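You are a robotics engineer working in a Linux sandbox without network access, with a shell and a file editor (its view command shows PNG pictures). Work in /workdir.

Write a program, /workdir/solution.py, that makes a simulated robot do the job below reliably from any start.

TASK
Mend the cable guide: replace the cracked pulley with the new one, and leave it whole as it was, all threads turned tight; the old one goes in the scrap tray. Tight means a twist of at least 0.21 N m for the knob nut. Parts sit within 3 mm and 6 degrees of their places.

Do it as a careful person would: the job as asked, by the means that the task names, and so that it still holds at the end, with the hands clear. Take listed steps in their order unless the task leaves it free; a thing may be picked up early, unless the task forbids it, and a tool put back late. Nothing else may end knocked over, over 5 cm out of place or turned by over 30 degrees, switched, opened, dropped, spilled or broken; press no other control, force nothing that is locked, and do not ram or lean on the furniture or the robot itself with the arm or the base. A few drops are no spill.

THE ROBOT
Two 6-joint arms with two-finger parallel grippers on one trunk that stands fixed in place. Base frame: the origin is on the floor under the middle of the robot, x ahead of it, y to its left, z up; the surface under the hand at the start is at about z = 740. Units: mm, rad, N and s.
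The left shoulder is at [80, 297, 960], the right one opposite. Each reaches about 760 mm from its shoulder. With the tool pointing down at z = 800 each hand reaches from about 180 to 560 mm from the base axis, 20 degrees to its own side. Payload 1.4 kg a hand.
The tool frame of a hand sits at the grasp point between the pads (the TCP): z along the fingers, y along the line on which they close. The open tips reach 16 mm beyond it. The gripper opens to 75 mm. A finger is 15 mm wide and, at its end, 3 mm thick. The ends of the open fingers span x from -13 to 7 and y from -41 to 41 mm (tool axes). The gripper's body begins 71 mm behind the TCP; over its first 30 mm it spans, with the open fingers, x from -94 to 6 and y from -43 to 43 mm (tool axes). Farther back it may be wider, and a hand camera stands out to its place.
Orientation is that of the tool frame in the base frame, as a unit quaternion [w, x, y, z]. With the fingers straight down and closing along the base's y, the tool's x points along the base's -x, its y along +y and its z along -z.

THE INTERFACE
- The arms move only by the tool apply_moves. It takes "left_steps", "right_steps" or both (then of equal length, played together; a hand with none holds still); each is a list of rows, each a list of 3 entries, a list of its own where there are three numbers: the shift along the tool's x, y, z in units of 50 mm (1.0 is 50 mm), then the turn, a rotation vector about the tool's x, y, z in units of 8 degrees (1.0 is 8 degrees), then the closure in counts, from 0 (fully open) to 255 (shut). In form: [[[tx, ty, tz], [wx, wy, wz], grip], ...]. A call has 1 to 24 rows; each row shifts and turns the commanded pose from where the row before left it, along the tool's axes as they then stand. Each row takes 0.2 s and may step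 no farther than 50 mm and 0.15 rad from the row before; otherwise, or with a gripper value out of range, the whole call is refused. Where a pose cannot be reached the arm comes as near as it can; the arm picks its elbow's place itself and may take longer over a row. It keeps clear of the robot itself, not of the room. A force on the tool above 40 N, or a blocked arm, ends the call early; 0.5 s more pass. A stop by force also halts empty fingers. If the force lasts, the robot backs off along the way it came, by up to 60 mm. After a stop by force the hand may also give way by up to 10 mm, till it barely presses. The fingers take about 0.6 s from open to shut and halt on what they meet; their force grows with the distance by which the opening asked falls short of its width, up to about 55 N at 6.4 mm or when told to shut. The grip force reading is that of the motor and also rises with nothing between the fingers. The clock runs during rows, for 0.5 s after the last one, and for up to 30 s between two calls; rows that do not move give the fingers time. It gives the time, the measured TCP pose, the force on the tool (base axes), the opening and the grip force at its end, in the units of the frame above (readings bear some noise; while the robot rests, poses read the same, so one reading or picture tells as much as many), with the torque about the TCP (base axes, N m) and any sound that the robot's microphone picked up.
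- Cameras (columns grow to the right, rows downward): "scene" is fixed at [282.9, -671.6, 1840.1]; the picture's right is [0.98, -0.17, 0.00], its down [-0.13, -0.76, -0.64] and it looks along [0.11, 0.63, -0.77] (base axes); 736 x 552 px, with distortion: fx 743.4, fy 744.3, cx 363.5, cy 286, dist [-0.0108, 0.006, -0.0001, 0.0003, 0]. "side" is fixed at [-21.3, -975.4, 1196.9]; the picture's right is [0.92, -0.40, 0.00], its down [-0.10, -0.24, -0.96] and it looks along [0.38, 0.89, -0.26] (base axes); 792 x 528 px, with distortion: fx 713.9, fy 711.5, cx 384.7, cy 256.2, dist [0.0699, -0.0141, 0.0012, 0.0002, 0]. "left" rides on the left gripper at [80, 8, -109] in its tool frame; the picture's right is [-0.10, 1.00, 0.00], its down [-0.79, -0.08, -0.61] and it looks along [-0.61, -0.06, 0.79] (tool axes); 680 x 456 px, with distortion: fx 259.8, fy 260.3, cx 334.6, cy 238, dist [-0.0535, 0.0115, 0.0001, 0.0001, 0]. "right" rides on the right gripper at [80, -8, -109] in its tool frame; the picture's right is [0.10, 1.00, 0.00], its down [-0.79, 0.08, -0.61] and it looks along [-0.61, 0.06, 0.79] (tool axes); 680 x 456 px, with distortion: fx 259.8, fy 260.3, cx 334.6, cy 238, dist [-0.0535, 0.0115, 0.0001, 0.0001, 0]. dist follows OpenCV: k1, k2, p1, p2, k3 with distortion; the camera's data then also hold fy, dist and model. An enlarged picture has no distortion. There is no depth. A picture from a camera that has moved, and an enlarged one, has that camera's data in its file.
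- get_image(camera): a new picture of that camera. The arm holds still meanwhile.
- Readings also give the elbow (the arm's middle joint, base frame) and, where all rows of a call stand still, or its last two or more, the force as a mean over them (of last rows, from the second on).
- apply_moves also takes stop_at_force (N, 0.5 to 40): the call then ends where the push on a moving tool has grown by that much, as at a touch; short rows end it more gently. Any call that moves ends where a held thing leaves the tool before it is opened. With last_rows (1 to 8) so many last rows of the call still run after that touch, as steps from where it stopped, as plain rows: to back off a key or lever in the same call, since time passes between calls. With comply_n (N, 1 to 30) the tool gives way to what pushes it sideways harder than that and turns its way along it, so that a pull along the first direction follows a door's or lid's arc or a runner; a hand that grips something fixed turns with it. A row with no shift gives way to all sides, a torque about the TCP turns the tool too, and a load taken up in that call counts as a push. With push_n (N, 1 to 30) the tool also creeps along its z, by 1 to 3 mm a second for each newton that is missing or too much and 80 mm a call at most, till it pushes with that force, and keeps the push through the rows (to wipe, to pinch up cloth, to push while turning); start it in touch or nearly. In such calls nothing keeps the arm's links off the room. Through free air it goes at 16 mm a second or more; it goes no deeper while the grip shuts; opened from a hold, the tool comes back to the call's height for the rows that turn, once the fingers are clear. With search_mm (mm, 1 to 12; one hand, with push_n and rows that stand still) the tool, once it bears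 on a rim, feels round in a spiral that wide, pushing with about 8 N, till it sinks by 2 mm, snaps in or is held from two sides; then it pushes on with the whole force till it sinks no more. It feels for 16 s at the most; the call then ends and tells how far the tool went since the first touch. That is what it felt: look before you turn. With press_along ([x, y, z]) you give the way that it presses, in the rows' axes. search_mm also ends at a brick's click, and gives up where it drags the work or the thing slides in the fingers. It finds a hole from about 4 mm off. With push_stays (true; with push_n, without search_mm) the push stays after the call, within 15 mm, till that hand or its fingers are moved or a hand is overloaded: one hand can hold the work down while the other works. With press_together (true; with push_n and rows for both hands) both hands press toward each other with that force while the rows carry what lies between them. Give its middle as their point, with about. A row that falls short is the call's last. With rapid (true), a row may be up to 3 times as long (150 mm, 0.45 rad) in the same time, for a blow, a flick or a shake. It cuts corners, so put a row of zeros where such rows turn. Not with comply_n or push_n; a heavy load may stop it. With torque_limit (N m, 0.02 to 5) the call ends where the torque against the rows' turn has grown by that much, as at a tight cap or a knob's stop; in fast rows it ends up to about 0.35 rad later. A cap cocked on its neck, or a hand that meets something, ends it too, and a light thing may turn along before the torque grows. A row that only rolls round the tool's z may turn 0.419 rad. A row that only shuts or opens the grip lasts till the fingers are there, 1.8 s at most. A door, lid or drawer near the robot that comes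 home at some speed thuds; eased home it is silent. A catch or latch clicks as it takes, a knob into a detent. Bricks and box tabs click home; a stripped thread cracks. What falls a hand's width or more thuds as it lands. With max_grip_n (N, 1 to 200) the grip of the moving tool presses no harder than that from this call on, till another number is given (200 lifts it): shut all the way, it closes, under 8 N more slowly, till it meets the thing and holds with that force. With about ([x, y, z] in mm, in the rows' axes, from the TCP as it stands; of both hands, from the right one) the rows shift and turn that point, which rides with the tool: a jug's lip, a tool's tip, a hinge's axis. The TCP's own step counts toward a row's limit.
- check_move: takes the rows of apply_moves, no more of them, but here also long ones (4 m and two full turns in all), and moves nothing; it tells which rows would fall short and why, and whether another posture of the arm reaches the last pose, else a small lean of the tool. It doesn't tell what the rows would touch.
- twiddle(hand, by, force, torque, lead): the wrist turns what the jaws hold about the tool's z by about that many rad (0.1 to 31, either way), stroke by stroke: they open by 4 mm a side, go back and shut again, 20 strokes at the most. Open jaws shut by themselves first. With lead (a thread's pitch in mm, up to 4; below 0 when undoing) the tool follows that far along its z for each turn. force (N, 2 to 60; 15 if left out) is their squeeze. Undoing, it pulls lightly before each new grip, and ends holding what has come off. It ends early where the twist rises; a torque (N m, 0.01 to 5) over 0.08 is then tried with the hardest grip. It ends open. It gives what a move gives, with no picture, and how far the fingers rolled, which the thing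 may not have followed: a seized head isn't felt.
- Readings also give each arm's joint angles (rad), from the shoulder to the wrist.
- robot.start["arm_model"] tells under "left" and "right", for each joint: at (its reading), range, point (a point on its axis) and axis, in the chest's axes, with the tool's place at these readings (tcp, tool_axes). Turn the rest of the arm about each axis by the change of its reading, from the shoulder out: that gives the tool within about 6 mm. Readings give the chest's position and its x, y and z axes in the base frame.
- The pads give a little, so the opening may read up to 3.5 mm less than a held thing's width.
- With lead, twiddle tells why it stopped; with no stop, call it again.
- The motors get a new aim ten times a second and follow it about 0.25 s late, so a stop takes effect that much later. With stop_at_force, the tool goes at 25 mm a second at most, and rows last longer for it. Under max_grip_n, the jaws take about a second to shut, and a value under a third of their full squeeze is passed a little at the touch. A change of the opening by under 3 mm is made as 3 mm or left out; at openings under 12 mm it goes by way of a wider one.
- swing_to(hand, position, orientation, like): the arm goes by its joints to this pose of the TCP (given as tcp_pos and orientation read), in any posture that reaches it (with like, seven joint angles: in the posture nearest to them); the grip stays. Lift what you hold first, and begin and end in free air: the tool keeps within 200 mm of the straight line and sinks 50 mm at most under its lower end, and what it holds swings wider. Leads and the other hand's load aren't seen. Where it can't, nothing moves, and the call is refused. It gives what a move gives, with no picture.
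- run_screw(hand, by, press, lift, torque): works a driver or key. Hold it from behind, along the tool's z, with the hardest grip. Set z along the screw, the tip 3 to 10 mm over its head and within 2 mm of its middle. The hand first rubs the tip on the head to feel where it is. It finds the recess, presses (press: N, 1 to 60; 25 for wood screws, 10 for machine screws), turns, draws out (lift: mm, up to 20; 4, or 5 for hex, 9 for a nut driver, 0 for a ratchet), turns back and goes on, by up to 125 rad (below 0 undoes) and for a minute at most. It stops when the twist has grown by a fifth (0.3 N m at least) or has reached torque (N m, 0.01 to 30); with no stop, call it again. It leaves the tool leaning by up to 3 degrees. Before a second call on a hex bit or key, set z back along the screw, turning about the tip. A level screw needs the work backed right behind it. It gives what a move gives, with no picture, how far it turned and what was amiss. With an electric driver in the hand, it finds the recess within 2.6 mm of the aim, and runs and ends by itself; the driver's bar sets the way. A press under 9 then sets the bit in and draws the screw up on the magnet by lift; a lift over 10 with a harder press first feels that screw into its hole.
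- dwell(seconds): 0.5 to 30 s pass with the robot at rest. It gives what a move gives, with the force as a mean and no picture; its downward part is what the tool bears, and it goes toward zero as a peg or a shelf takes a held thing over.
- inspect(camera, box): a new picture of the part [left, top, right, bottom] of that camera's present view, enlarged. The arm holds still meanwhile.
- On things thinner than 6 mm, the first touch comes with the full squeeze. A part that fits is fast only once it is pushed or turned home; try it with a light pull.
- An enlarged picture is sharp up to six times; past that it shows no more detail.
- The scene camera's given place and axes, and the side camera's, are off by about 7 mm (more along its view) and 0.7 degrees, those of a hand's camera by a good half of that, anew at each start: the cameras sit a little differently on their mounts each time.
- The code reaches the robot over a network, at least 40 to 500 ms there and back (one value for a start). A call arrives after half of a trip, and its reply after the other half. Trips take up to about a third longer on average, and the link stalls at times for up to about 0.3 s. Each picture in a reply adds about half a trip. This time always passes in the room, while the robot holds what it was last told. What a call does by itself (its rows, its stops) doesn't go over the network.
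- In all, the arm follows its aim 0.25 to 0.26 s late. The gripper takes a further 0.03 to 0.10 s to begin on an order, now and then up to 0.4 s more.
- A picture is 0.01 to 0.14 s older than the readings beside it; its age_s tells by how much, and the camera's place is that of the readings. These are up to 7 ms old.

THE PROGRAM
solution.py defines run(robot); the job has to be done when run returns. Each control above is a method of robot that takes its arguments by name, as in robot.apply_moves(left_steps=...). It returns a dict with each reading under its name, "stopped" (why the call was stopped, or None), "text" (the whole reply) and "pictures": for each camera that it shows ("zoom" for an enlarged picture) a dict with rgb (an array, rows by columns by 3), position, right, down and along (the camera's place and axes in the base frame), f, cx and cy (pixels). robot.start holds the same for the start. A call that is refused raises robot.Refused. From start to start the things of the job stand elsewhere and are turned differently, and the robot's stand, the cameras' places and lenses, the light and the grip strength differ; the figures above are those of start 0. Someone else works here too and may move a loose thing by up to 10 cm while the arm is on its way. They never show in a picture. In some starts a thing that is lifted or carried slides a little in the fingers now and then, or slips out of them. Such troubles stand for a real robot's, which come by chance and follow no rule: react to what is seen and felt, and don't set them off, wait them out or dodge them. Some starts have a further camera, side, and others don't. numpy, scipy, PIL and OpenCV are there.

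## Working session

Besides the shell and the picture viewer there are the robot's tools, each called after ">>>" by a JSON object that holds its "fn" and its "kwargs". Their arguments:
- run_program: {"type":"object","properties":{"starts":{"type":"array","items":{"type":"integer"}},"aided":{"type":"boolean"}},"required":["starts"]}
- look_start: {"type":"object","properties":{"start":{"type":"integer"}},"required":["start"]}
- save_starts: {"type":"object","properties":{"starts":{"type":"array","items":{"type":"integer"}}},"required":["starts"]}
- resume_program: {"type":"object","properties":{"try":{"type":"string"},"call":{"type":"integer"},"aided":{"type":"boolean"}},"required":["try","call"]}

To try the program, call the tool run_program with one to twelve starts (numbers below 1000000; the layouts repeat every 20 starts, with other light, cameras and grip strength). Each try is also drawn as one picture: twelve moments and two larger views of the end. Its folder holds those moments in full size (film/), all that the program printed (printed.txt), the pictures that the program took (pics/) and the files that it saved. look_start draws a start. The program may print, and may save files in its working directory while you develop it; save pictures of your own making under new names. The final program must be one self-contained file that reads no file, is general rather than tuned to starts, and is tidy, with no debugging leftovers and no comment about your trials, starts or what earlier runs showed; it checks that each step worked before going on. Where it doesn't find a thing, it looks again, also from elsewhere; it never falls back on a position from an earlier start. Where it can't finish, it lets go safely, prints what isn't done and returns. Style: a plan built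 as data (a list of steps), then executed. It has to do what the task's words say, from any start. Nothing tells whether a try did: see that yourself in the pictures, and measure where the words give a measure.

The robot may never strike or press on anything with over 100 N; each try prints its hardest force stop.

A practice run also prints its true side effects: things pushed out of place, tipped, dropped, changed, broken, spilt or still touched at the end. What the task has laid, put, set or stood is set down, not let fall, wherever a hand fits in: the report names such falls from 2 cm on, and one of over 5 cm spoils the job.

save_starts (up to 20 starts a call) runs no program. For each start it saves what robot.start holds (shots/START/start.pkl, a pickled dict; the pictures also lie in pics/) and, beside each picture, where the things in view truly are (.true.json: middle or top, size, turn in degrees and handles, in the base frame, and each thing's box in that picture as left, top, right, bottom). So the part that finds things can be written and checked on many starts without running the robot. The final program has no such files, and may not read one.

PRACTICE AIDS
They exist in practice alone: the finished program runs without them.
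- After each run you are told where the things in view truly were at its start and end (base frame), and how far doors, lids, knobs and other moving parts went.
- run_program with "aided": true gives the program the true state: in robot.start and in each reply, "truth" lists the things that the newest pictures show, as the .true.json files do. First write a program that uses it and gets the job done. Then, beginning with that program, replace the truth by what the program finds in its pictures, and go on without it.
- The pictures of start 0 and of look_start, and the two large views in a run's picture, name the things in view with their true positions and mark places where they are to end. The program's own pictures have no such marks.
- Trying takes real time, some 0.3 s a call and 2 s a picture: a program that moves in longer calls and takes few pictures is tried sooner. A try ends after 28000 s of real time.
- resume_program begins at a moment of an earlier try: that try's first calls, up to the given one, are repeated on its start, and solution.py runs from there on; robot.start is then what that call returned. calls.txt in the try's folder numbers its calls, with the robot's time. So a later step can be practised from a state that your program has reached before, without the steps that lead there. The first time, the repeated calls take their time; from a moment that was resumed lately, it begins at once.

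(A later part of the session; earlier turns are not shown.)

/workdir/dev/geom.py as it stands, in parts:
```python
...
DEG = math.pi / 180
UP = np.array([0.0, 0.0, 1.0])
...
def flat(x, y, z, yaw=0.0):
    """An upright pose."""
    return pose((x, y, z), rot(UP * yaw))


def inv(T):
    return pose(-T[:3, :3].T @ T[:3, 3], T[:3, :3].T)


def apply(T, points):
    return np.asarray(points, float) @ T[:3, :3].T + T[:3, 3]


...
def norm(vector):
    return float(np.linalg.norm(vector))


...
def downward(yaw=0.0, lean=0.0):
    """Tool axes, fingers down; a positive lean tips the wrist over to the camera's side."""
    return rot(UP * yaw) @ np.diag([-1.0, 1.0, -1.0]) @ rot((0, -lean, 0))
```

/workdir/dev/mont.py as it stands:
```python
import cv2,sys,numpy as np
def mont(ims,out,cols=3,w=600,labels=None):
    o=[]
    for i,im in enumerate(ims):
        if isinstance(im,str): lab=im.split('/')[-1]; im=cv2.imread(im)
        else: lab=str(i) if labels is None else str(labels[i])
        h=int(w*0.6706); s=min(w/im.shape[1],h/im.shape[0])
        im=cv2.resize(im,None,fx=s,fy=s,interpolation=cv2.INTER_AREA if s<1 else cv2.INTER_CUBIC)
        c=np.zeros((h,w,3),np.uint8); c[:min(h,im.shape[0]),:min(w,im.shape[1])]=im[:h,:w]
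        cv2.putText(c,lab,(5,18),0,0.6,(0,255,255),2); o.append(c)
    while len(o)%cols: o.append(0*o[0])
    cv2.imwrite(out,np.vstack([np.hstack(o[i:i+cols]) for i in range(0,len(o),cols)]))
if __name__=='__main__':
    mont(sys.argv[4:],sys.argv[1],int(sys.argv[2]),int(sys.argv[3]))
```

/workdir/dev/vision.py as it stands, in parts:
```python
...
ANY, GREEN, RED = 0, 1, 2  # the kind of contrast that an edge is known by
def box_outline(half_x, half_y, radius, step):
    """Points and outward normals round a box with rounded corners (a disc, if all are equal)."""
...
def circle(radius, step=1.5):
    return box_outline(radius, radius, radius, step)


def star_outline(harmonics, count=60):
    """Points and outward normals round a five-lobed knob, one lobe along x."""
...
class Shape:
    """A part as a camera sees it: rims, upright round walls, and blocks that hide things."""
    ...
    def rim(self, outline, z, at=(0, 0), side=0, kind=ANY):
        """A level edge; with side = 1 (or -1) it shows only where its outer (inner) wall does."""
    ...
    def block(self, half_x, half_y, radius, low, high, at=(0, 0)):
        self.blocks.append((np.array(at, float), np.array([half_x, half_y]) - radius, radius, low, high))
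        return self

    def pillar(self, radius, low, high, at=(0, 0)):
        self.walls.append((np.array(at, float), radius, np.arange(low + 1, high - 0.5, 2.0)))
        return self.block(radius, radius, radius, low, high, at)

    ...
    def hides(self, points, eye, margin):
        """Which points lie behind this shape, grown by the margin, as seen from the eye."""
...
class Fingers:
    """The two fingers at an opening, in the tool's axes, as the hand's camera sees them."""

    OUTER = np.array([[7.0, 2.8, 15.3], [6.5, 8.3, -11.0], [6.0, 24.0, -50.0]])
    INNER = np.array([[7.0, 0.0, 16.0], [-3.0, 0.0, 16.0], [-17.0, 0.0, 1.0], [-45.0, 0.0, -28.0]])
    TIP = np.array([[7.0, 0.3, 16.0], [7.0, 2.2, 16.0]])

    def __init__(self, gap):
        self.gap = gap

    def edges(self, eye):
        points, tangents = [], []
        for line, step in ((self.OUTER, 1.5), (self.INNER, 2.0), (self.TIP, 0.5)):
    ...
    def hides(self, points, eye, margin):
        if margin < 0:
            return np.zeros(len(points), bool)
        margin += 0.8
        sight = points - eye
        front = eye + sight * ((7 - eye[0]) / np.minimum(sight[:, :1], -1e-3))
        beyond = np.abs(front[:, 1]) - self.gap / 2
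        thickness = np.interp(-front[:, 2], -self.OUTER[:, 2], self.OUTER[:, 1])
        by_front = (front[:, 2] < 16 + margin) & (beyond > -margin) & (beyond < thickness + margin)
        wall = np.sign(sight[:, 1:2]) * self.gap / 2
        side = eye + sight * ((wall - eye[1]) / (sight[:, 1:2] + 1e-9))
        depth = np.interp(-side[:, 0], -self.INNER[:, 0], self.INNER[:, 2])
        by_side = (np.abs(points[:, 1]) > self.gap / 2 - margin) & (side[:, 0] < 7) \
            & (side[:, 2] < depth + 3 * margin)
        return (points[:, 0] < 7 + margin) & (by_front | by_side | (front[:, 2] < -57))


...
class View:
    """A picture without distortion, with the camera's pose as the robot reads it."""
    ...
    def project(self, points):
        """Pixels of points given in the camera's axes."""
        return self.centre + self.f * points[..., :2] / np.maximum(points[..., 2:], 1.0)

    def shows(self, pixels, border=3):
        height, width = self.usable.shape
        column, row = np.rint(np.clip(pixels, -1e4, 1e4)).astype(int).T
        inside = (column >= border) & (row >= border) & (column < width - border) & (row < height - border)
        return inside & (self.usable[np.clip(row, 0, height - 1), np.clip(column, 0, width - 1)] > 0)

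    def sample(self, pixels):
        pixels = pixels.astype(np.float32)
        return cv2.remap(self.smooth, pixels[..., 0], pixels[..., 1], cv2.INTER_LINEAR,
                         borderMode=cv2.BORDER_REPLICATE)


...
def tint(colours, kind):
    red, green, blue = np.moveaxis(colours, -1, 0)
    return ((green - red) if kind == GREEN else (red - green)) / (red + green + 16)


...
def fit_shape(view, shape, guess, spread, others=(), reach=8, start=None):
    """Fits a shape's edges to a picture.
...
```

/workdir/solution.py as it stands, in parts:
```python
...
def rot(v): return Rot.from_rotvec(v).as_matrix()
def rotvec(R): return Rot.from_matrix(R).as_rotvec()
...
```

View /workdir/pics/a.png

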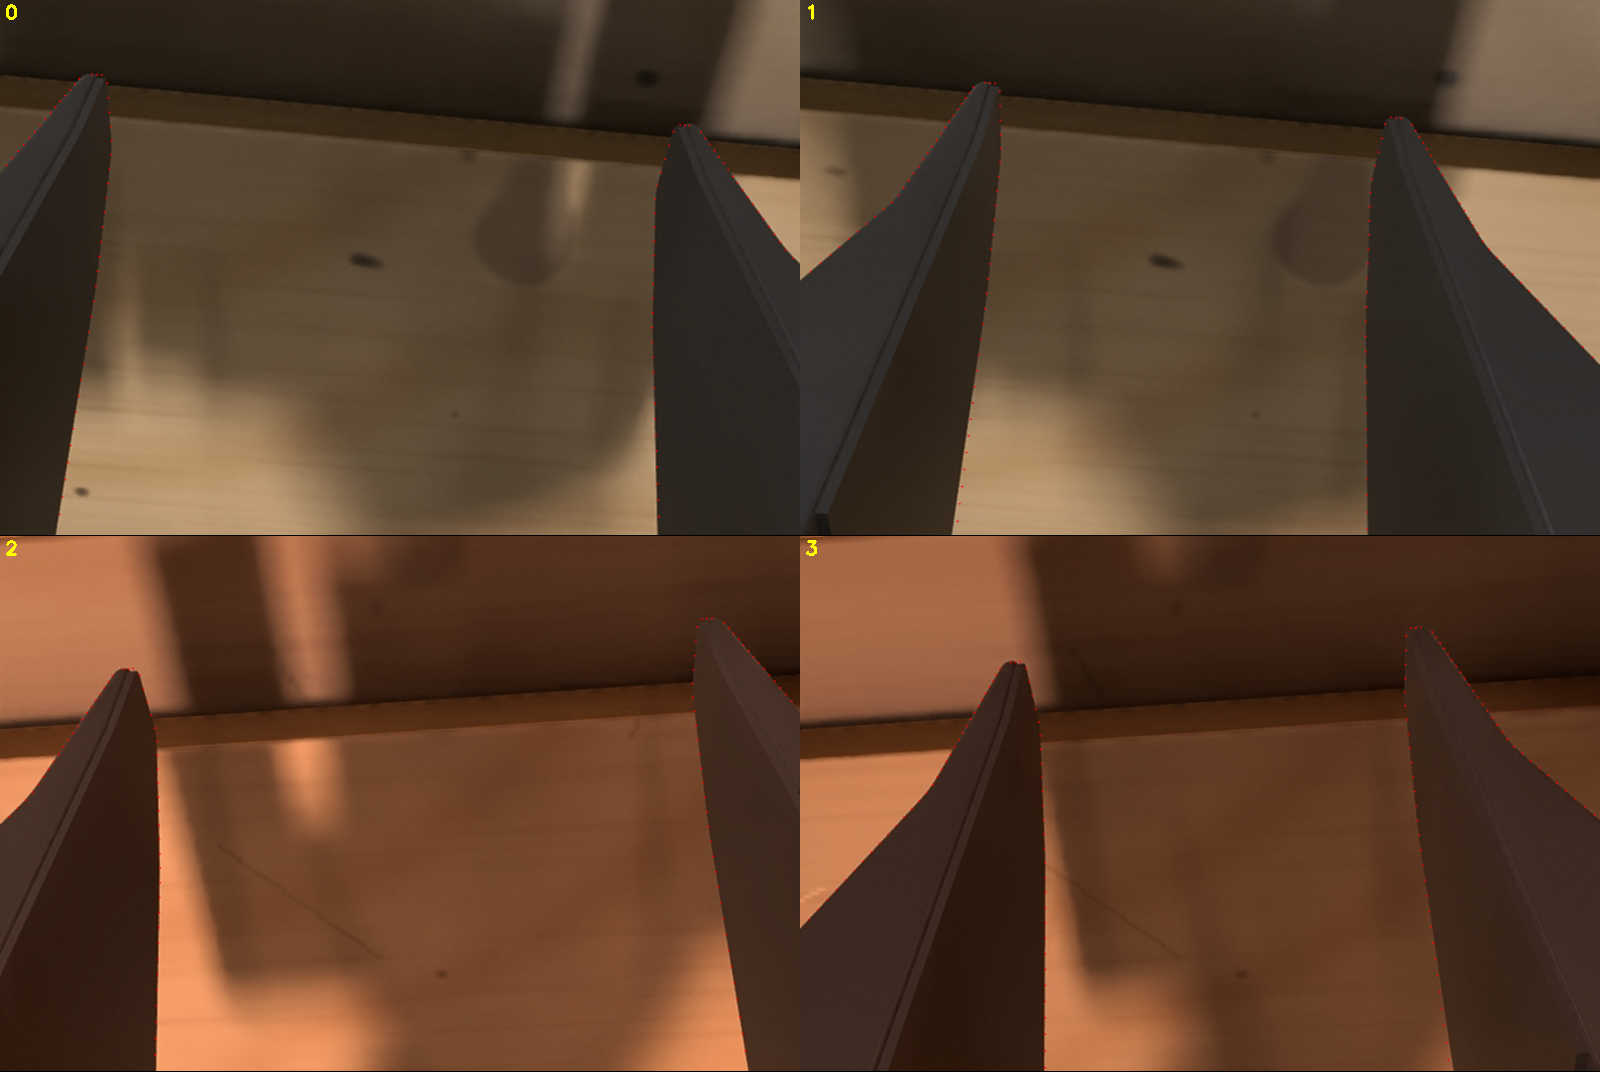

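```bash
cd /workdir; python3 - <<'EOF'
s=open('dev/vision.py').read()
s=s.replace("OUTER = np.array([[7.0, 2.8, 15.3], [6.5, 8.3, -11.0], [6.0, 24.0, -50.0]])","OUTER = np.array([[7.0, 3.05, 15.3], [7.5, 7.25, -11.5], [7.5, 23.2, -50.0]])")
s=s.replace("INNER = np.array([[7.0, 0.0, 16.0], [-3.0, 0.0, 16.0], [-17.0, 0.0, 1.0], [-45.0, 0.0, -28.0]])","INNER = np.array([[7.0, 0.0, 16.0], [-4.1, 0.0, 16.0], [-17.3, 0.0, 1.0], [-24.5, 0.0, -8.5]])")
s=s.replace("depth = np.interp(-side[:, 0], -self.INNER[:, 0], self.INNER[:, 2])","depth = np.minimum(16, 20.5 + 1.1 * side[:, 0])")
s+='''
def best_fit(view, shape, guess, spread, others=(), tries=8, enough=0.8, middle=0.0):
    """fit_shape from several starts, each scattered about the best so far."""
    random = np.random.default_rng(1)
    best = fit_shape(view, shape, guess, spread, others)
    scatter = np.minimum(spread, (1.5, 1.5, 2.0, 0.03, 0.03, 0.1 if spread[5] > 0.2 else 0.02))
    lift = pose(UP * middle)
    for attempt in range(tries):
        if attempt >= tries // 3 and best[1] > enough:
            break
        step = random.normal(size=6) * scatter
        start = best[0] @ lift @ pose(step[:3], rot(step[3:])) @ inv(lift)
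        found = fit_shape(view, shape, guess, spread, others, start=start)
        if found[1] * found[2] ** 0.3 > best[1] * best[2] ** 0.3:
            best = found
    return best


def find_outline(view, plane, outline, radius, yaws=(0.0,), kind=ANY, others=(), count=4):
    """Where a flat outline lies in a plane (its pose in camera axes), within a radius of its origin.

    Gives the best few places as (score, x, y, yaw).
    """
    points, normals = outline
    size = float(np.linalg.norm(points, axis=1).max())
    cell = max(0.8, size / 45, radius / 220)
    half = int((radius + size) / cell) + 3
    line = np.arange(-half, half + 1) * cell
    grid = np.stack([*np.meshgrid(line, line), np.zeros((len(line), len(line)))], -1)
    seen = apply(plane, grid)
    pixels = view.project(seen)
    valid = view.shows(pixels.reshape(-1, 2)).reshape(grid.shape[:2]) & (seen[..., 2] > 20)
    coarse = seen[::3, ::3]
    for other, place in others:
        back = inv(place)
        hidden = other.hides(apply(back, coarse.reshape(-1, 3)), back[:3, 3], 1.0).reshape(coarse.shape[:2])
        valid &= ~np.kron(hidden, np.ones((3, 3), bool))[:len(line), :len(line)]
    colours = cv2.GaussianBlur(view.sample(pixels), (0, 0), 1.0)
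    layers = np.log(colours + 25) if kind == ANY else 3 * tint(colours, kind)[..., None]
    dx, dy = (cv2.Sobel(layers, cv2.CV_32F, *order, scale=1 / 8).reshape(layers.shape) for order in ((1, 0), (0, 1)))
    energy = (dx * dx + dy * dy).sum(2) + 0.03 ** 2
    if kind == ANY:
        field = [(dx * dx - dy * dy).sum(2) / energy, (2 * dx * dy).sum(2) / energy]
    else:
        field = [-dx[..., 0] / np.sqrt(energy), -dy[..., 0] / np.sqrt(energy)]
    field = [cv2.GaussianBlur((layer * valid).astype(np.float32), (0, 0), 0.8) for layer in field]
    reach = int(size / cell) + 2
    scores = []
    for yaw in yaws:
        turn = rot(UP * yaw)[:2, :2]
        column, row = (np.rint(points @ turn.T / cell).astype(int) + reach).T
        angle = (np.arctan2(normals[:, 1], normals[:, 0]) + yaw) * (2 if kind == ANY else 1)
        total = 0
        for layer, wave in zip(field, (np.cos(angle), np.sin(angle))):
            template = np.zeros((2 * reach + 1,) * 2, np.float32)
            np.add.at(template, (row, column), wave / len(points))
            total = total + cv2.filter2D(layer, -1, template, borderType=cv2.BORDER_CONSTANT)
        scores.append(total)
    which, score = np.argmax(scores, 0), np.max(scores, 0)
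    score[np.hypot(grid[..., 0], grid[..., 1]) > radius] = -1
    places = []
    while len(places) < count and score.max() > 0.08:
        row, column = np.unravel_index(score.argmax(), score.shape)
        places.append((float(score[row, column]), line[column], line[row], yaws[which[row, column]]))
        score[np.hypot(grid[..., 0] - line[column], grid[..., 1] - line[row]) < max(4, size / 5)] = -1
    return places

'''
open('dev/vision.py','w').write(s)
EOF
cat > dev/shapes.py <<'EOF'
from vision import *  # DEV

# ---------------------------------------------------------------- the parts' sizes (mm)

BOARD_Z = 753.0  # the parts board's top, near enough: the cameras measure from the guide itself
STUD_Y = 56.0
STUD_TOP = 64.0
AXLE_TOP = 48.5
PLATE = box_outline(37.8, 79.8, 7, 2.5)
STAR = star_outline((13.9, 1.9))
BAR_OUTLINE = box_outline(16.8, 72.8, 16.8, 2.5)
TRAY_RIM = box_outline(55, 60, 9, 3.0)


def frame_shape():
    shape = Shape().rim(PLATE, 8, kind=GREEN).block(38, 80, 7, 0, 8)
    for sign in (1, -1):
        stud = (0, sign * STUD_Y)
        shape.pillar(8, 8, 38, stud).rim(circle(8), 8, stud, 1).rim(circle(7.8), 38, stud)
        shape.pillar(4, 38, STUD_TOP - 1.5, stud).rim(circle(3.1, 0.7), STUD_TOP, stud)
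        for half, at in (((6, 64), (sign * 44.5, 0)), ((24.5, 6), (0, sign * 86.5))):
            points, normals = box_outline(*half, 0, 4.0)
            outer = normals @ at > -1
            shape.rim((points[outer], normals[outer]), 6, at).block(*half, 0, 0, 6, at)
    return shape.pillar(5, 10, AXLE_TOP - 1.5).rim(circle(3.9, 0.7), AXLE_TOP)


def nut_shape():
    shape = Shape().rim(STAR, 16).rim(STAR, 6, side=1).rim(circle(4.4, 1.0), 16)
    return shape.block(12, 12, 12, 6, 16).block(8, 8, 8, 0, 6)


def bar_shape():
    shape = Shape().rim(BAR_OUTLINE, 8).rim(box_outline(17, 73, 17, 2.5), 0, side=1)
    for y, radius in ((-STUD_Y, 4.6), (0, 5.5), (STUD_Y, 4.6)):
        shape.rim(circle(radius, 1.0), 8, (0, y))
    return shape.block(17, 73, 17, 0, 8)


def collar_shape():
    shape = Shape().rim(circle(10.8, 1.0), 9).rim(circle(11, 1.0), 0, side=1)
    return shape.rim(circle(5.5, 1.0), 9).pillar(11, 0, 9)


def pulley_shape():
    shape = Shape().rim(circle(25.7, 2.0), 18).rim(circle(5.6, 1.0), 18)
    shape.rim(circle(26, 3.0), 13, side=1).rim(circle(26, 2.0), 0, side=1)
    return shape.block(26, 26, 26, 13, 18).block(26, 26, 26, 0, 5).block(20, 20, 20, 5, 13)


FRAME, NUT, BAR, COLLAR, PULLEY = frame_shape(), nut_shape(), bar_shape(), collar_shape(), pulley_shape()

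EOF
cat > dev/arm.py <<'EOF'
from shapes import *  # DEV

# ---------------------------------------------------------------- the arms

class Trouble(Exception):
    """A step cannot go on."""


class Chain:
    """An arm's kinematics, from the robot's own model of it."""

    MOVING = [0, 1, 3, 4, 5, 6]

    def __init__(self, start, side):
        model = start["arm_model"][side]
        chest = np.array(start["chest position"])
        self.rest, self.limits, points, axes = (
            np.array(model[key], float)[self.MOVING] for key in ("at", "range", "point", "axis"))
        self.points = points + chest
        self.axes = axes / np.linalg.norm(axes, axis=1)[:, None]
        self.tool = pose(model["tcp"] + chest, Rotation.from_matrix(np.array(model["tool_axes"]).T).as_matrix())

    def forward(self, q):
        """The tool's pose and the Jacobian."""
        R, t = np.eye(3), np.zeros(3)
        axes, points = np.zeros((6, 3)), np.zeros((6, 3))
        for j in range(6):
            axes[j], points[j] = R @ self.axes[j], R @ self.points[j] + t
            R = R @ rot(self.axes[j] * (q[j] - self.rest[j]))
            t = points[j] - R @ self.points[j]
        T = pose(t, R) @ self.tool
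        return T, np.r_[np.cross(axes, T[:3, 3] - points).T, axes.T]

    def inverse(self, target, seed=None):
        """Joint angles for a pose, or None."""
        q = np.array(self.rest if seed is None else seed, float)
        weights = np.array([1, 1, 1, 200, 200, 200.0])
        for _ in range(40):
            T, J = self.forward(q)
            miss = gap_between(T, target) * weights
            if norm(miss) < 0.01:
                return q
            J = J * weights[:, None]
            step = np.linalg.solve(J.T @ J + np.eye(6) * min(200, 4 * norm(miss)), J.T @ miss)
            q = np.clip(q + step * min(1, 0.5 / np.abs(step).max()), *self.limits.T)
        return None

    def room(self, target, seed=None):
        """How far (rad) a pose keeps the joints from their limits and the elbow from stretched."""
        q = self.inverse(target, seed)
        if q is None:
            return -1.0
        return float(min((q - self.limits[:, 0]).min(), (self.limits[:, 1] - q).min(), q[2] - 0.3))


def gap_between(T, target):
    return np.r_[target[:3, 3] - T[:3, 3], rotvec(target[:3, :3] @ T[:3, :3].T)]


def between(a, b, share):
    step = gap_between(a, b) * share
    return pose(a[:3, 3] + step[:3], rot(step[3:]) @ a[:3, :3])


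class Arm:
    """One arm. Its joints stick, so each is aimed past its goal by a lag that is learnt on the way.

    Poses are true ones: the readings, put right by what the hand's camera last saw.
    """

    ROW_S = 0.2
    TRAIL_S = np.array([0.05, 0.05, 0.05, 0.2, 0.25, 0.25])

    def __init__(self, robot, side):
        self.robot, self.side = robot, side
        self.chain = Chain(robot.start, side)
        self.lag_middle = np.array([0, 0, -0.010, 0.003, 0, 0])
        self.lag_half = np.array([0.009, 0.026, 0.013, 0.018, 0.015, 0.012])
        self.offset, self.skew = np.zeros(3), np.eye(3)
        self.closure = 0
        self.take(robot.start)
        self.aim = self.q.copy()
        self.nominal_mount = inv(self.read) @ View(robot.start["pictures"][side]).pose
        self.mount = self.nominal_mount.copy()

    def take(self, reply):
        side = self.side
        w, x, y, z = reply[side + "_orientation"]
        self.read = pose(reply[side + "_tcp_pos"], Rotation.from_quat([x, y, z, w]).as_matrix())
        angles = np.array(reply[side + "_joint angles"])[Chain.MOVING]
        solved = self.chain.inverse(self.read, angles)
        self.q = angles if solved is None else solved
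        self.gap = reply[side + "_finger_gap"]
        self.force = np.array(reply[side + "_ft_force"])
        self.reply = reply
        return reply

    @property
    def pose(self):
        return self.true_of(self.read)

    def true_of(self, read):
        return pose(read[:3, 3] + self.offset, self.skew @ read[:3, :3])

    def read_of(self, true):
        return pose(true[:3, 3] - self.offset, self.skew.T @ true[:3, :3])

    def correct(self, view, camera):
        """Takes the camera's true pose for a view as the new link between readings and truth."""
        read, true = view.pose @ inv(self.nominal_mount), camera @ inv(self.mount)
        self.offset, self.skew = true[:3, 3] - read[:3, 3], true[:3, :3] @ read[:3, :3].T

    def camera_at(self, view):
        return self.true_of(view.pose @ inv(self.nominal_mount)) @ self.mount

    def room(self, target):
        return self.chain.room(self.read_of(target))

    def joints_for(self, target, seed):
        q = self.chain.inverse(self.read_of(target), seed)
        if q is None:
            raise Trouble(f"the {self.side} arm cannot reach {np.round(target[:3, 3])}")
        return q

    def play(self, aims, closures=None, **options):
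        """Sends joint aims as rows; gives why the call stopped, if it did."""
        closures = [self.closure] * len(aims) if closures is None else closures
        last, rows, ends = self.chain.forward(self.aim)[0], [], []
        for aim, closure in zip(aims, closures):
            aim = np.clip(aim, self.chain.limits[:, 0] + 0.005, self.chain.limits[:, 1] - 0.005)
            origin, target = last, self.chain.forward(aim)[0]
            step = gap_between(origin, target)
            pieces = int(max(norm(step[:3]) / 48, norm(step[3:]) / 0.145)) + 1
            for piece in range(1, pieces + 1):
                here = between(origin, target, piece / pieces)
                row = inv(last) @ here
                rows.append([(row[:3, 3] / 50).round(6).tolist(),
                             (rotvec(row[:3, :3]) / (8 * DEG)).round(6).tolist(), int(closure)])
                ends.append(aim)
                last = here
        for first in range(0, len(rows), 24):
            chunk = rows[first:first + 24]
            reply = self.take(self.robot.apply_moves(**{self.side + "_steps": chunk}, **options))
            self.closure = chunk[-1][2]
            if reply["stopped"]:
                self.aim = self.q + self.lag_middle
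                return reply["stopped"]
        self.aim = ends[-1]
        return None

    def aims_along(self, path):
        """Aims that take the joints along a path of joint angles, and the way each last moves."""
        path = np.array(path)
        steps = np.diff(np.r_[[self.q], path], axis=0)
        ahead = np.r_[steps[1:], np.zeros((1, 6))]
        moving = np.ptp(np.r_[[self.q], path], axis=0) > 0.0012
        ways = np.sign(steps + 0.5 * ahead) * moving
        aims = path + self.lag_middle + ways * self.lag_half + self.TRAIL_S * (steps + ahead) / 2 / self.ROW_S
        ready = self.q + self.lag_middle + 0.8 * ways[0] * self.lag_half
        rest = path[-1] + self.lag_middle + ways[-1] * self.lag_half
        return [ready, *aims, rest, rest], ways[-1]

    def follow(self, path, learn=True, **options):
        before = self.q.copy()
        aims, ways = self.aims_along(path)
        stopped = self.play(aims, **options)
        if learn and not stopped:
            short = path[-1] - self.q
            stuck = np.abs(self.q - before) < 0.001
            short = np.where(stuck, ways * np.maximum(ways * short, 0.003), short) * np.abs(ways)
            self.lag_middle += 0.55 * short
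            self.lag_half = np.clip(self.lag_half + 0.25 * ways * np.clip(short, -0.01, 0.01), 0.005, 0.045)
        return stopped

    def glide(self, *targets, speed=120.0, **options):
        """Moves the tool along straight lines, at a speed in mm a second."""
        here, q, path = self.pose, self.q, []
        for target in targets:
            step = gap_between(here, target)
            count = int(max(norm(step[:3]) / speed, norm(step[3:]) / min(0.6, speed / 100)) / self.ROW_S) + 1
            for k in range(1, count + 1):
                q = self.joints_for(between(here, target, k / count), q)
                path.append(q)
            here = target
        return self.follow(path, **options)

    def settle(self, target, across=0.5, height=1.5, angle=0.8 * DEG, point=(0, 0, 0), tries=6):
        """Creeps on until a point of the tool is in place, by the finest joints that can do it."""
        weights = 1 / np.array([across, across, height, angle, angle, angle])
        for attempt in range(tries + 1):
            here, goal = self.pose @ pose(point), target @ pose(point)
            miss = gap_between(here, goal) * weights
            if max(norm(miss[:2]), abs(miss[2]), norm(miss[3:])) < 1 or attempt == tries:
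                return attempt < tries
            J = self.chain.forward(self.q)[1]
            J[:3] += np.cross(J[3:].T, self.read[:3, :3] @ np.asarray(point, float)).T
            J *= weights[:, None]
            for joints in ([3, 4, 5], [0, 3, 4, 5], [0, 2, 3, 4, 5], [0, 1, 2, 3, 4, 5]):
                step = np.zeros(6)
                step[joints] = np.linalg.lstsq(J[:, joints], miss, rcond=None)[0]
                left = miss - J @ step
                if max(2 * norm(left[:2]), abs(left[2]), norm(left[3:])) < 0.8:
                    break
            self.follow([self.q + step])

    def grip(self, closure, rows=4, **options):
        """Opens or shuts the fingers with the joints left free to give either way."""
        return self.play([self.q + self.lag_middle] * (rows + 1), [self.closure] + [closure] * rows, **options)

    def swing(self, target):
        read = self.read_of(target)
        x, y, z, w = Rotation.from_matrix(read[:3, :3]).as_quat()
        q = self.joints_for(target, self.q)
        self.take(self.robot.swing_to(hand=self.side, position=read[:3, 3].tolist(), orientation=[w, x, y, z],
                                      like=np.insert(q, 2, 0).tolist()))
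        self.aim = q

    def picture(self, box=None):
        if box is None:
            return View(self.robot.get_image(camera=self.side)["pictures"][self.side])
        return View(self.robot.inspect(camera=self.side, box=[int(v) for v in box])["pictures"]["zoom"])

EOF
cat > dev/build.py <<'EOF'
import sys,re
out=''
for f in sys.argv[1:]:
    t=open(f'/workdir/dev/{f}.py').read()
    t=''.join(l for l in t.splitlines(True) if '# DEV' not in l)
    out+=t.strip('\n')+'\n\n\n'
open('/workdir/solution.py','w').write(out.rstrip('\n')+'\n')
EOF
cat > dev/x1.py <<'EOF'
import pickle
np.set_printoptions(precision=2,suppress=True,linewidth=200)
def run(robot):
    C=np.array([t['centre'] for t in robot.start['truth'] if t['name']=='cover bar'][0])
    G=flat(C[0],C[1],753)
    a=Arm(robot,'left'); b=Arm(robot,'right')
    b.swing(pose((300,-330,950),downward()))
    a.swing(G@pose((-20,0,130),downward()))
    a.take(robot.dwell(seconds=0.6))
    v=a.picture([190,150,480,345])
    r=max((best_fit(v,Fingers(a.gap),inv(a.mount)@pose(d),[4,4,4,.007,.007,.007]) for d in np.random.normal(size=(8,3))*2.5),key=lambda r:r[1])
    a.mount=inv(r[0]); print('mount',a.mount[:3,3],r[1:])
    def look(first=False):
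        v=a.picture([150,50,520,298]); cam=a.camera_at(v); Tg=inv(cam)@G
        oth=[(Fingers(a.gap),inv(a.mount))]
        def fit(T,sp):
            o=oth+[(BAR,T@pose((0,0,38))),(PULLEY,T@pose((0,0,10)))]+[(Shape().block(16,16,16,6,15.5),T@pose((0,y,46))) for y in(-56,56)]
            return best_fit(v,FRAME,T,sp,o,tries=15,middle=20)
        if first:
            pl=find_outline(v,Tg@pose((0,0,8)),PLATE,45,np.arange(-8,9,2)*DEG,GREEN,oth); print(np.array(pl))
            r=max((fit(Tg@flat(x,y,0,w),[10,10,10,.06,.06,.06]) for s,x,y,w in pl[:2]),key=lambda r:r[1])
        else: r=fit(Tg,[3,3,3,.02,.02,.02])
        a.correct(v,G@inv(r[0])); print('look',r[1:],a.offset,rotvec(a.skew)/DEG)
    look(True)
    def go(T,sp=100,st=True):
        a.glide(T,speed=sp); e=gap_between(a.pose,T); print('glide miss',e[:3],e[3:]/DEG,a.lag_middle*1000,a.lag_half*1000)
        if st:
            t=a.reply['time_s']; ok=a.settle(T); e=gap_between(a.pose,T); print('  settle',ok,e[:3],e[3:]/DEG,round(a.reply['time_s']-t,1))
    for yaw in [0,0.7,-0.7,0]:
        go(G@pose((0,56,100),downward(yaw))); look()
    for z in [90,100,110,90,130,90]:
        go(G@pose((0,56,z),downward()),30,False); look()
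    go(G@pose((0,56,90),downward())); look()
    go(G@pose((0,56,65),downward()),30); look()
    print('CALL',a.reply['time_s'])
    r=robot.twiddle(hand='left',by=-6.3,lead=-1.25,torque=0.6); a.take(r); print(r['text'],[t for t in r['truth'] if 'nut' in t['name'] or 'frame' in t['name']])
    look()
EOF
python3 dev/build.py geom vision shapes arm x1
```

```text
(no output)
```

>>> {"fn": "run_program", "kwargs": {"starts": [4], "aided": true}}

```text
start 4: the program ran to its end; ended at 133 s after 52 calls; force stops 0; side effects: none; picture: runs/006_start4/film.png
truly, at the start (base frame, mm): new pulley middle [461.0, 334.0, 762.0], turned 151.0 degrees; cover bar middle [382.0, 65.0, 795.0], turned -90.0 degrees; knob nut middle [382.0, 121.0, 807.0], turned -90.0 degrees; knob nut middle [382.0, 9.0, 807.0], turned -90.0 degrees; cracked pulley middle [382.0, 65.0, 772.0], turned -90.0 degrees; guide scrap top [422.0, -215.0, 757.0], turned -90.0 degrees; guide frame middle [382.0, 65.0, 785.0], turned -90.0 degrees; guide parts board middle [352.0, 65.0, 751.0], turned -90.0 degrees; scrap tray middle [422.0, -215.0, 768.0], turned -90.0 degrees; guide leaflet middle [595.0, 49.0, 873.0], turned -91.0 degrees
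truly, at the end (base frame, mm): new pulley middle [461.0, 334.0, 762.0], turned 151.0 degrees; bronze collar middle [382.0, 65.0, 786.0], turned -90.0 degrees; cover bar middle [383.0, 65.0, 795.0], turned -90.0 degrees; knob nut middle [383.0, 121.0, 807.0], turned -30.0 degrees; knob nut middle [382.0, 9.0, 807.0], turned -90.0 degrees; cracked pulley middle [382.0, 65.0, 772.0], turned -90.0 degrees; guide scrap top [422.0, -215.0, 757.0], turned -90.0 degrees; guide frame middle [382.0, 65.0, 785.0], turned -90.0 degrees; guide parts board middle [352.0, 65.0, 751.0], turned -90.0 degrees; guide leaflet middle [595.0, 49.0, 873.0], turned -91.0 degrees; scrap tray middle [422.0, -215.0, 768.0], turned -90.0 degrees
 ]
look (0.853616372290303, 299) [ 2.68  2.1  -1.16] [ 2.63 -0.37 -3.88]
glide miss [ 0.72 -0.1   0.26] [-0.11 -0.09 -0.02] [-1.81 -5.51  0.5  -2.9   0.33 -6.45] [ 5.46 29.48 13.23 13.01 13.06  5.8 ]
look (0.8268085051115428, 293) [2.27 2.33 0.62] [ 2.62 -0.37 -3.83]
glide miss [ 1.03 -0.83  0.78] [-0.22 -0.2  -0.07] [-1.81 -5.69 -1.26 -3.63  0.33 -8.1 ] [ 5.46 29.56 14.03 12.68 13.06  6.55]
look (0.8569433338798764, 350) [ 3.2   1.73 -1.24] [ 2.62 -0.27 -3.87]
glide miss [-1.1   0.57 -1.06] [ 0.03  0.27 -0.02] [-1.81 -5.07  0.69 -3.84  0.33 -8.1 ] [ 5.46 29.85 14.92 12.77 13.06  6.55]
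look (0.8313977726535112, 290) [2.17 2.47 0.48] [ 2.62 -0.38 -3.8 ]
glide miss [ 1.53 -0.67  1.32] [-0.23 -0.3   0.13] [-1.81 -6.18 -1.07 -3.84 -0.2  -7.12] [ 5.46 29.34 15.72 12.77 13.3   6.11]
  settle False [-0.97  0.93 -0.38] [0.24 0.03 0.02] 8.2
look (0.8207899988434894, 292) [ 2.06  3.   -0.4 ] [ 2.74 -0.35 -3.91]
glide miss [ 2.84 -2.2   2.1 ] [-0.22 -0.22  0.12] [-1.81 -4.22 -9.54  0.68  0.2  -2.99] [ 5.46 30.23 13.08  7.21 12.77  7.99]
  settle True [-0.16  0.4  -0.8 ] [0.14 0.34 0.03] 4.2
look (0.7808833518442706, 240) [ 2.73  3.4  -0.82] [ 2.62 -0.31 -3.88]
CALL 62.7
time_s: 132.9
left_tcp_pos: [387.4, 120.4, 782.5]
left_orientation: [0.027, 0.741, -0.67, 0.007]
left_ft_force: [-1.3, 0.0, 2.8]
left_mean force: [-1.07, 0.39, 2.89]
left_wrist_torque: [-0.02, 0.1, -0.1]
left_finger_gap: 75.0
left_grasp_force: 0.1
left_joint angles: [0.372, 0.559, 0.0, 1.958, 0.632, 1.515, 2.042]
left_elbow: [209.2, 242.0, 1184.0]
right_tcp_pos: [298.1, -331.2, 948.8]
right_orientation: [-0.009, 0.004, 1.0, -0.005]
right_ft_force: [0.9, -0.2, 0.5]
right_mean force: [1.71, -0.03, 0.12]
right_wrist_torque: [-0.09, 0.05, -0.07]
right_finger_gap: 75.0
right_grasp_force: 0.0
right_joint angles: [-0.105, 0.068, 0.0, 1.883, 1.206, 1.581, -0.096]
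right_elbow: [98.1, -304.2, 1223.1]
chest position: [-0.0, -0.1, 960.1]
chest axes: [[1.0, 0.0, 0.0], [0.0, 1.0, 0.0], [0.0, 0.0, 1.0]]
fingers rolled: -1.414
strokes: 4 [{'name': 'knob nut', 'centre': [383.0, 121.0, 807.0], 'size': [29.0, 29.0, 16.0], 'yaw': -30.0, 'tilt': 0, 'foot_top_z': [799.0, 815.0]}, {'name': 'knob nut', 'centre': [382.0, 9.0, 807.0], 'size': [29.0, 29.0, 16.0], 'yaw': -90.0, 'tilt': 0, 'foot_top_z': [799.0, 815.0]}, {'name': 'guide frame', 'centre': [382.0, 65.0, 785.0], 'size': [160.0, 76.0, 64.0], 'yaw': -90.0, 'tilt': 0, 'foot_top_z': [753.0, 817.0]}]
look (0.18234155948864564, 189) [ 8.74  5.32 -1.73] [ 2.81 -2.07 -3.92]
```

```bash
cd /workdir; cat runs/006*/printed.txt | head -45; tail -3 runs/006*/calls.txt
```

```text
mount [  77.33    7.58 -106.56] (0.842870863149291, 117)
[[  0.74  -3.82  -9.55   0.07]
 [  0.55  -1.91 -30.55   0.07]
 [  0.54  -5.73  11.46   0.07]
 [  0.45  -5.73  28.64   0.07]]
look (0.8261473463380774, 289) [ 4.49  4.49 -0.18] [ 2.55 -0.42 -3.95]
glide miss [-5.69  0.91  1.18] [ 0.44  0.29 -0.17] [ 3.33 -7.8   0.21  4.98  2.4   1.54] [ 7.49 28.5  15.5  17.1  13.91 11.3 ]
  settle True [0.31 0.11 0.28] [-0.14 -0.04  0.17] 4.1
look (0.8274302438463139, 296) [ 3.15  2.42 -0.66] [ 2.59 -0.46 -3.91]
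glide miss [ 1.85  0.18 -1.84] [-0.14 -0.2  -1.42] [ -1.08  -2.68  -2.61  -2.43  -0.52 -12.09] [ 6.4  26.17 14.22 14.71 13.33  9.12]
  settle True [-0.25  0.08  0.66] [0.07 0.56 0.35] 4.2
look (0.810232777570302, 240) [ 0.57  3.06 -1.57] [ 2.63  0.09 -3.99]
glide miss [ 1.63 -1.96 -0.63] [-0.04 -0.33  0.97] [-0.45  0.12 -6.   -1.36  0.52 10.73] [ 6.83 24.9  12.68 11.45 13.8   7.86]
  settle True [ 0.43 -0.06  0.17] [ 0.24  0.08 -0.22] 1.4
look (0.794870534827636, 289) [4.36 2.78 0.53] [ 2.41 -0.31 -3.7 ]
glide miss [-1.56  1.22  1.77] [ 0.11 -0.24 -1.58] [ 1.23 -5.37 -1.84 -1.46  2.57 -4.68] [ 6.07 27.4  14.57 11.49 12.87  5.  ]
  settle True [0.24 0.12 0.37] [-0.01 -0.27  0.14] 6.9
look (0.8320261874972508, 293) [ 3.3   2.7  -0.34] [ 2.55 -0.52 -3.75]
glide miss [ 0.6  -0.1  -0.76] [-0.03  0.06 -0.03] [-1.21 -4.6  -2.85 -1.56 -0.08 -6.45] [ 5.18 29.   15.53 13.21 13.25  5.8 ]
look (0.8277904142397706, 288) [2.47 2.62 0.27] [ 2.68 -0.39 -3.89]
glide miss [-0.97  0.98  0.13] [0.07 0.04 0.1 ] [-1.78 -6.78  0.43 -1.98  0.33 -6.45] [ 5.44 29.99 14.05 13.02 13.06  5.8 ]
look (0.819594194126375, 301) [ 2.79  2.3  -1.46] [ 2.72 -0.46 -3.89]
glide miss [-0.69 -0.2  -1.04] [-0.07  0.23 -0.  ] [-1.81 -5.59  1.35 -2.46  0.33 -6.45] [ 5.46 29.45 13.62 12.81 13.06  5.8 ]
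look (0.853616372290303, 299) [ 2.68  2.1  -1.16] [ 2.63 -0.37 -3.88]
glide miss [ 0.72 -0.1   0.26] [-0.11 -0.09 -0.02] [-1.81 -5.51  0.5  -2.9   0.33 -6.45] [ 5.46 29.48 13.23 13.01 13.06  5.8 ]
look (0.8268085051115428, 293) [2.27 2.33 0.62] [ 2.62 -0.37 -3.83]
glide miss [ 1.03 -0.83  0.78] [-0.22 -0.2  -0.07] [-1.81 -5.69 -1.26 -3.63  0.33 -8.1 ] [ 5.46 29.56 14.03 12.68 13.06  6.55]
look (0.8569433338798764, 350) [ 3.2   1.73 -1.24] [ 2.62 -0.27 -3.87]
glide miss [-1.1   0.57 -1.06] [ 0.03  0.27 -0.02] [-1.81 -5.07  0.69 -3.84  0.33 -8.1 ] [ 5.46 29.85 14.92 12.77 13.06  6.55]
look (0.8313977726535112, 290) [2.17 2.47 0.48] [ 2.62 -0.38 -3.8 ]
glide miss [ 1.53 -0.67  1.32] [-0.23 -0.3   0.13] [-1.81 -6.18 -1.07 -3.84 -0.2  -7.12] [ 5.46 29.34 15.72 12.77 13.3   6.11]
  settle False [-0.97  0.93 -0.38] [0.24 0.03 0.02] 8.2
look (0.8207899988434894, 292) [ 2.06  3.   -0.4 ] [ 2.74 -0.35 -3.91]
glide miss [ 2.84 -2.2   2.1 ] [-0.22 -0.22  0.12] [-1.81 -4.22 -9.54  0.68  0.2  -2.99] [ 5.46 30.23 13.08  7.21 12.77  7.99]
  settle True [-0.16  0.4  -0.8 ] [0.14 0.34 0.03] 4.2
look (0.7808833518442706, 240) [ 2.73  3.4  -0.82] [ 2.62 -0.31 -3.88]
CALL 62.7
time_s: 132.9
left_tcp_pos: [387.4, 120.4, 782.5]
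left_orientation: [0.027, 0.741, -0.67, 0.007]
left_ft_force: [-1.3, 0.0, 2.8]
left_mean force: [-1.07, 0.39, 2.89]
left_wrist_torque: [-0.02, 0.1, -0.1]
left_finger_gap: 75.0
left_grasp_force: 0.1
50 62.7 s inspect
51 132.9 s twiddle
52 132.9 s inspect
```

```bash
cd /workdir; ls runs/006*/film runs/006*/pics | tr '\n' ' '; python3 dev/mont.py pics/a.png 3 600 $(ls runs/006*/film/*.png | tail -7) $(ls runs/006*/pics/*zoom.png | tail -2)
```

```text
runs/006_start4/film: 00_0s.png 01_7s.png 02_14s.png 03_22s.png 04_27s.png 05_33s.png 06_43s.png 07_49s.png 08_55s.png 09_60s.png 10_133s.png 11_133s.png  runs/006_start4/pics: 000_left.json 000_left.png 000_right.json 000_right.png 000_scene.json 000_scene.png 000_side.json 000_side.png 004_zoom.json 004_zoom.png 005_zoom.json 005_zoom.png 011_zoom.json 011_zoom.png 017_zoom.json 017_zoom.png 021_zoom.json 021_zoom.png 030_zoom.json 030_zoom.png 032_zoom.json 032_zoom.png 034_zoom.json 034_zoom.png 037_zoom.json 037_zoom.png 039_zoom.json 039_zoom.png 042_zoom.json 042_zoom.png 044_zoom.json 044_zoom.png 054_zoom.json 054_zoom.png 060_zoom.json 060_zoom.png 063_zoom.json 063_zoom.png 
```

View /workdir/pics/a.png

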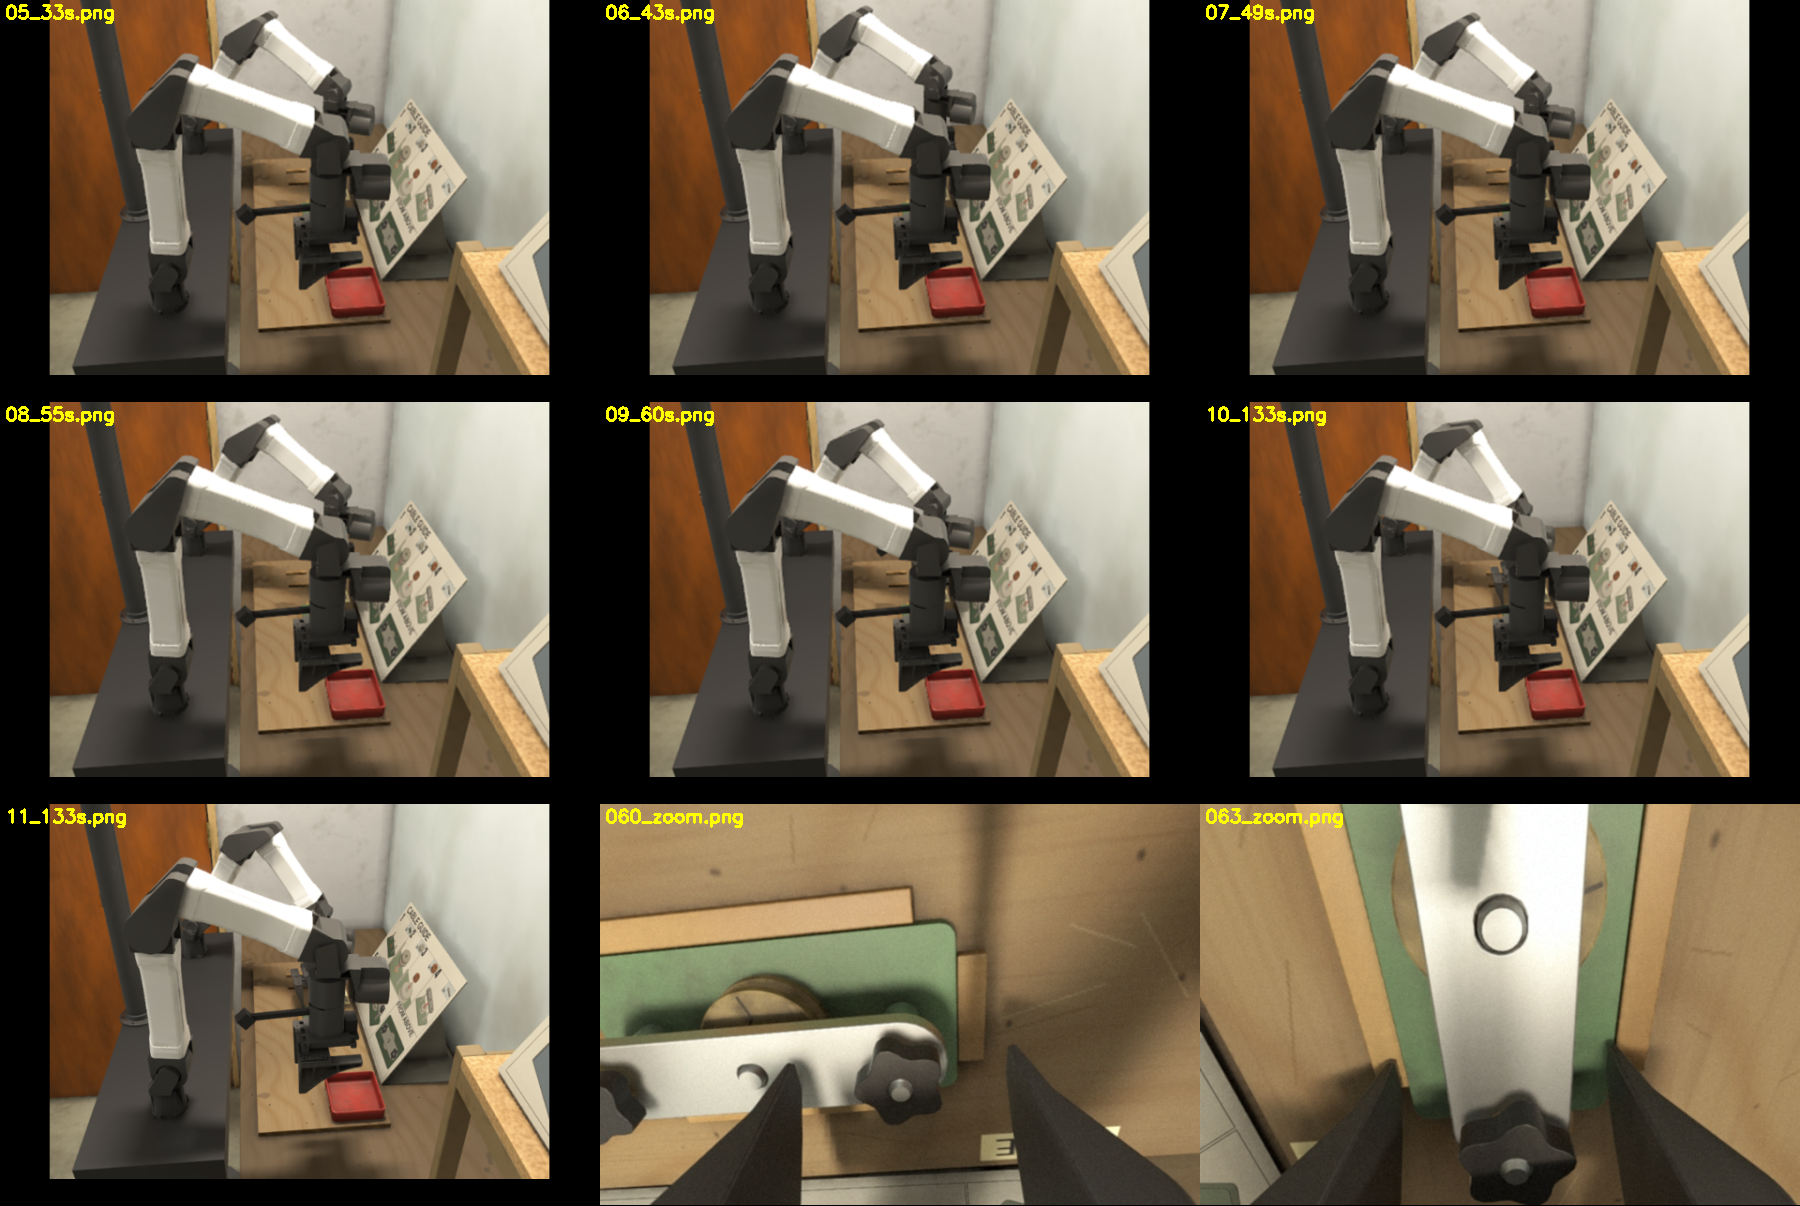

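```bash
cd /workdir; cat > dev/x2.py <<'EOF'
import pickle
np.set_printoptions(precision=2,suppress=True,linewidth=200)
def run(robot):
    C=np.array([t['centre'] for t in robot.start['truth'] if t['name']=='cover bar'][0])
    G=flat(C[0],C[1],753)
    a=Arm(robot,'left'); b=Arm(robot,'right')
    b.swing(pose((220,-420,1000),downward(-0.5)))
    a.swing(G@pose((-20,0,130),downward()))
    a.take(robot.dwell(seconds=0.6))
    v=a.picture([190,150,480,345])
    r=max((best_fit(v,Fingers(a.gap),inv(a.mount)@pose(d),[4,4,4,.007,.007,.007]) for d in np.random.normal(size=(8,3))*2.5),key=lambda r:r[1])
    a.mount=inv(r[0]); print('mount',a.mount[:3,3],r[1:])
    log=[]
    def look(first=False):
        v=a.picture([150,50,520,298]); cam=a.camera_at(v); Tg=inv(cam)@G
        oth=[(Fingers(a.gap),inv(a.mount))]
        def fit(T,sp):
            o=oth+[(BAR,T@pose((0,0,38))),(PULLEY,T@pose((0,0,10)))]+[(Shape().block(16,16,16,6,15.5),T@pose((0,y,46))) for y in(-56,56)]
            return best_fit(v,FRAME,T,sp,o,tries=15,middle=20)
        if first:
            pl=find_outline(v,Tg@pose((0,0,8)),PLATE,45,np.arange(-8,9,2)*DEG,GREEN,oth)
            r=max((fit(Tg@flat(x,y,0,w),[10,10,10,.06,.06,.06]) for s,x,y,w in pl[:2]),key=lambda r:r[1])
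        else: r=fit(Tg,[3,3,3,.02,.02,.02])
        if r[1]>0.55: a.correct(v,G@inv(r[0]))
        print('  look %.2f %d'%r[1:],a.offset,rotvec(a.skew)/DEG,'tcp',(inv(G)@a.pose)[:3,3])
        log.append((a.q.copy(),a.read.copy(),a.pose.copy(),r[1]))
    look(True)
    def at(yaw,z): return G@pose((0,56,z),downward(yaw*DEG))
    def tr():
        T=a.reply['truth']; 
        return [(t['name'][:5],t['centre'],t['yaw'],t['tilt']) for t in T if ('nut' in t['name'] and t['centre'][1]>C[1]) or 'frame' in t['name']]
    def rep(tag,T):
        e=gap_between(a.pose,T); print(tag,'t %.0f'%a.reply['time_s'],a.reply['stopped'],'miss',e[:3],e[3:]/DEG,'gap',a.gap,a.reply['left_grasp_force'],a.force,a.reply['left_wrist_torque'],tr())
    a.glide(at(0,95)); look(); z=65
    a.glide(at(0,z),speed=30); look(); a.settle(at(0,z))
    for y in [0,-9,-18,-27,-36]:
        a.glide(at(y,z)); a.settle(at(y,z),1); a.grip(255,5,max_grip_n=15); rep('grip %d'%y,at(y,z)); a.grip(110)
    for k in range(7):
        a.glide(at(-54,z)); 
        if k<2: look()
        a.settle(at(-54,z),1)
        a.grip(255,5,max_grip_n=200 if k==0 else 25); rep('shut',at(-54,z))
        a.glide(at(54,z),speed=60,learn=False); rep('turn',at(54,z))
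        if k<2 or k==6: look()
        a.grip(110)
    pickle.dump(log,open('log.pkl','wb'))
    robot.inspect(camera='left',box=[280,190,390,264])
EOF
python3 dev/build.py geom vision shapes arm x2
```

```text
(no output)
```

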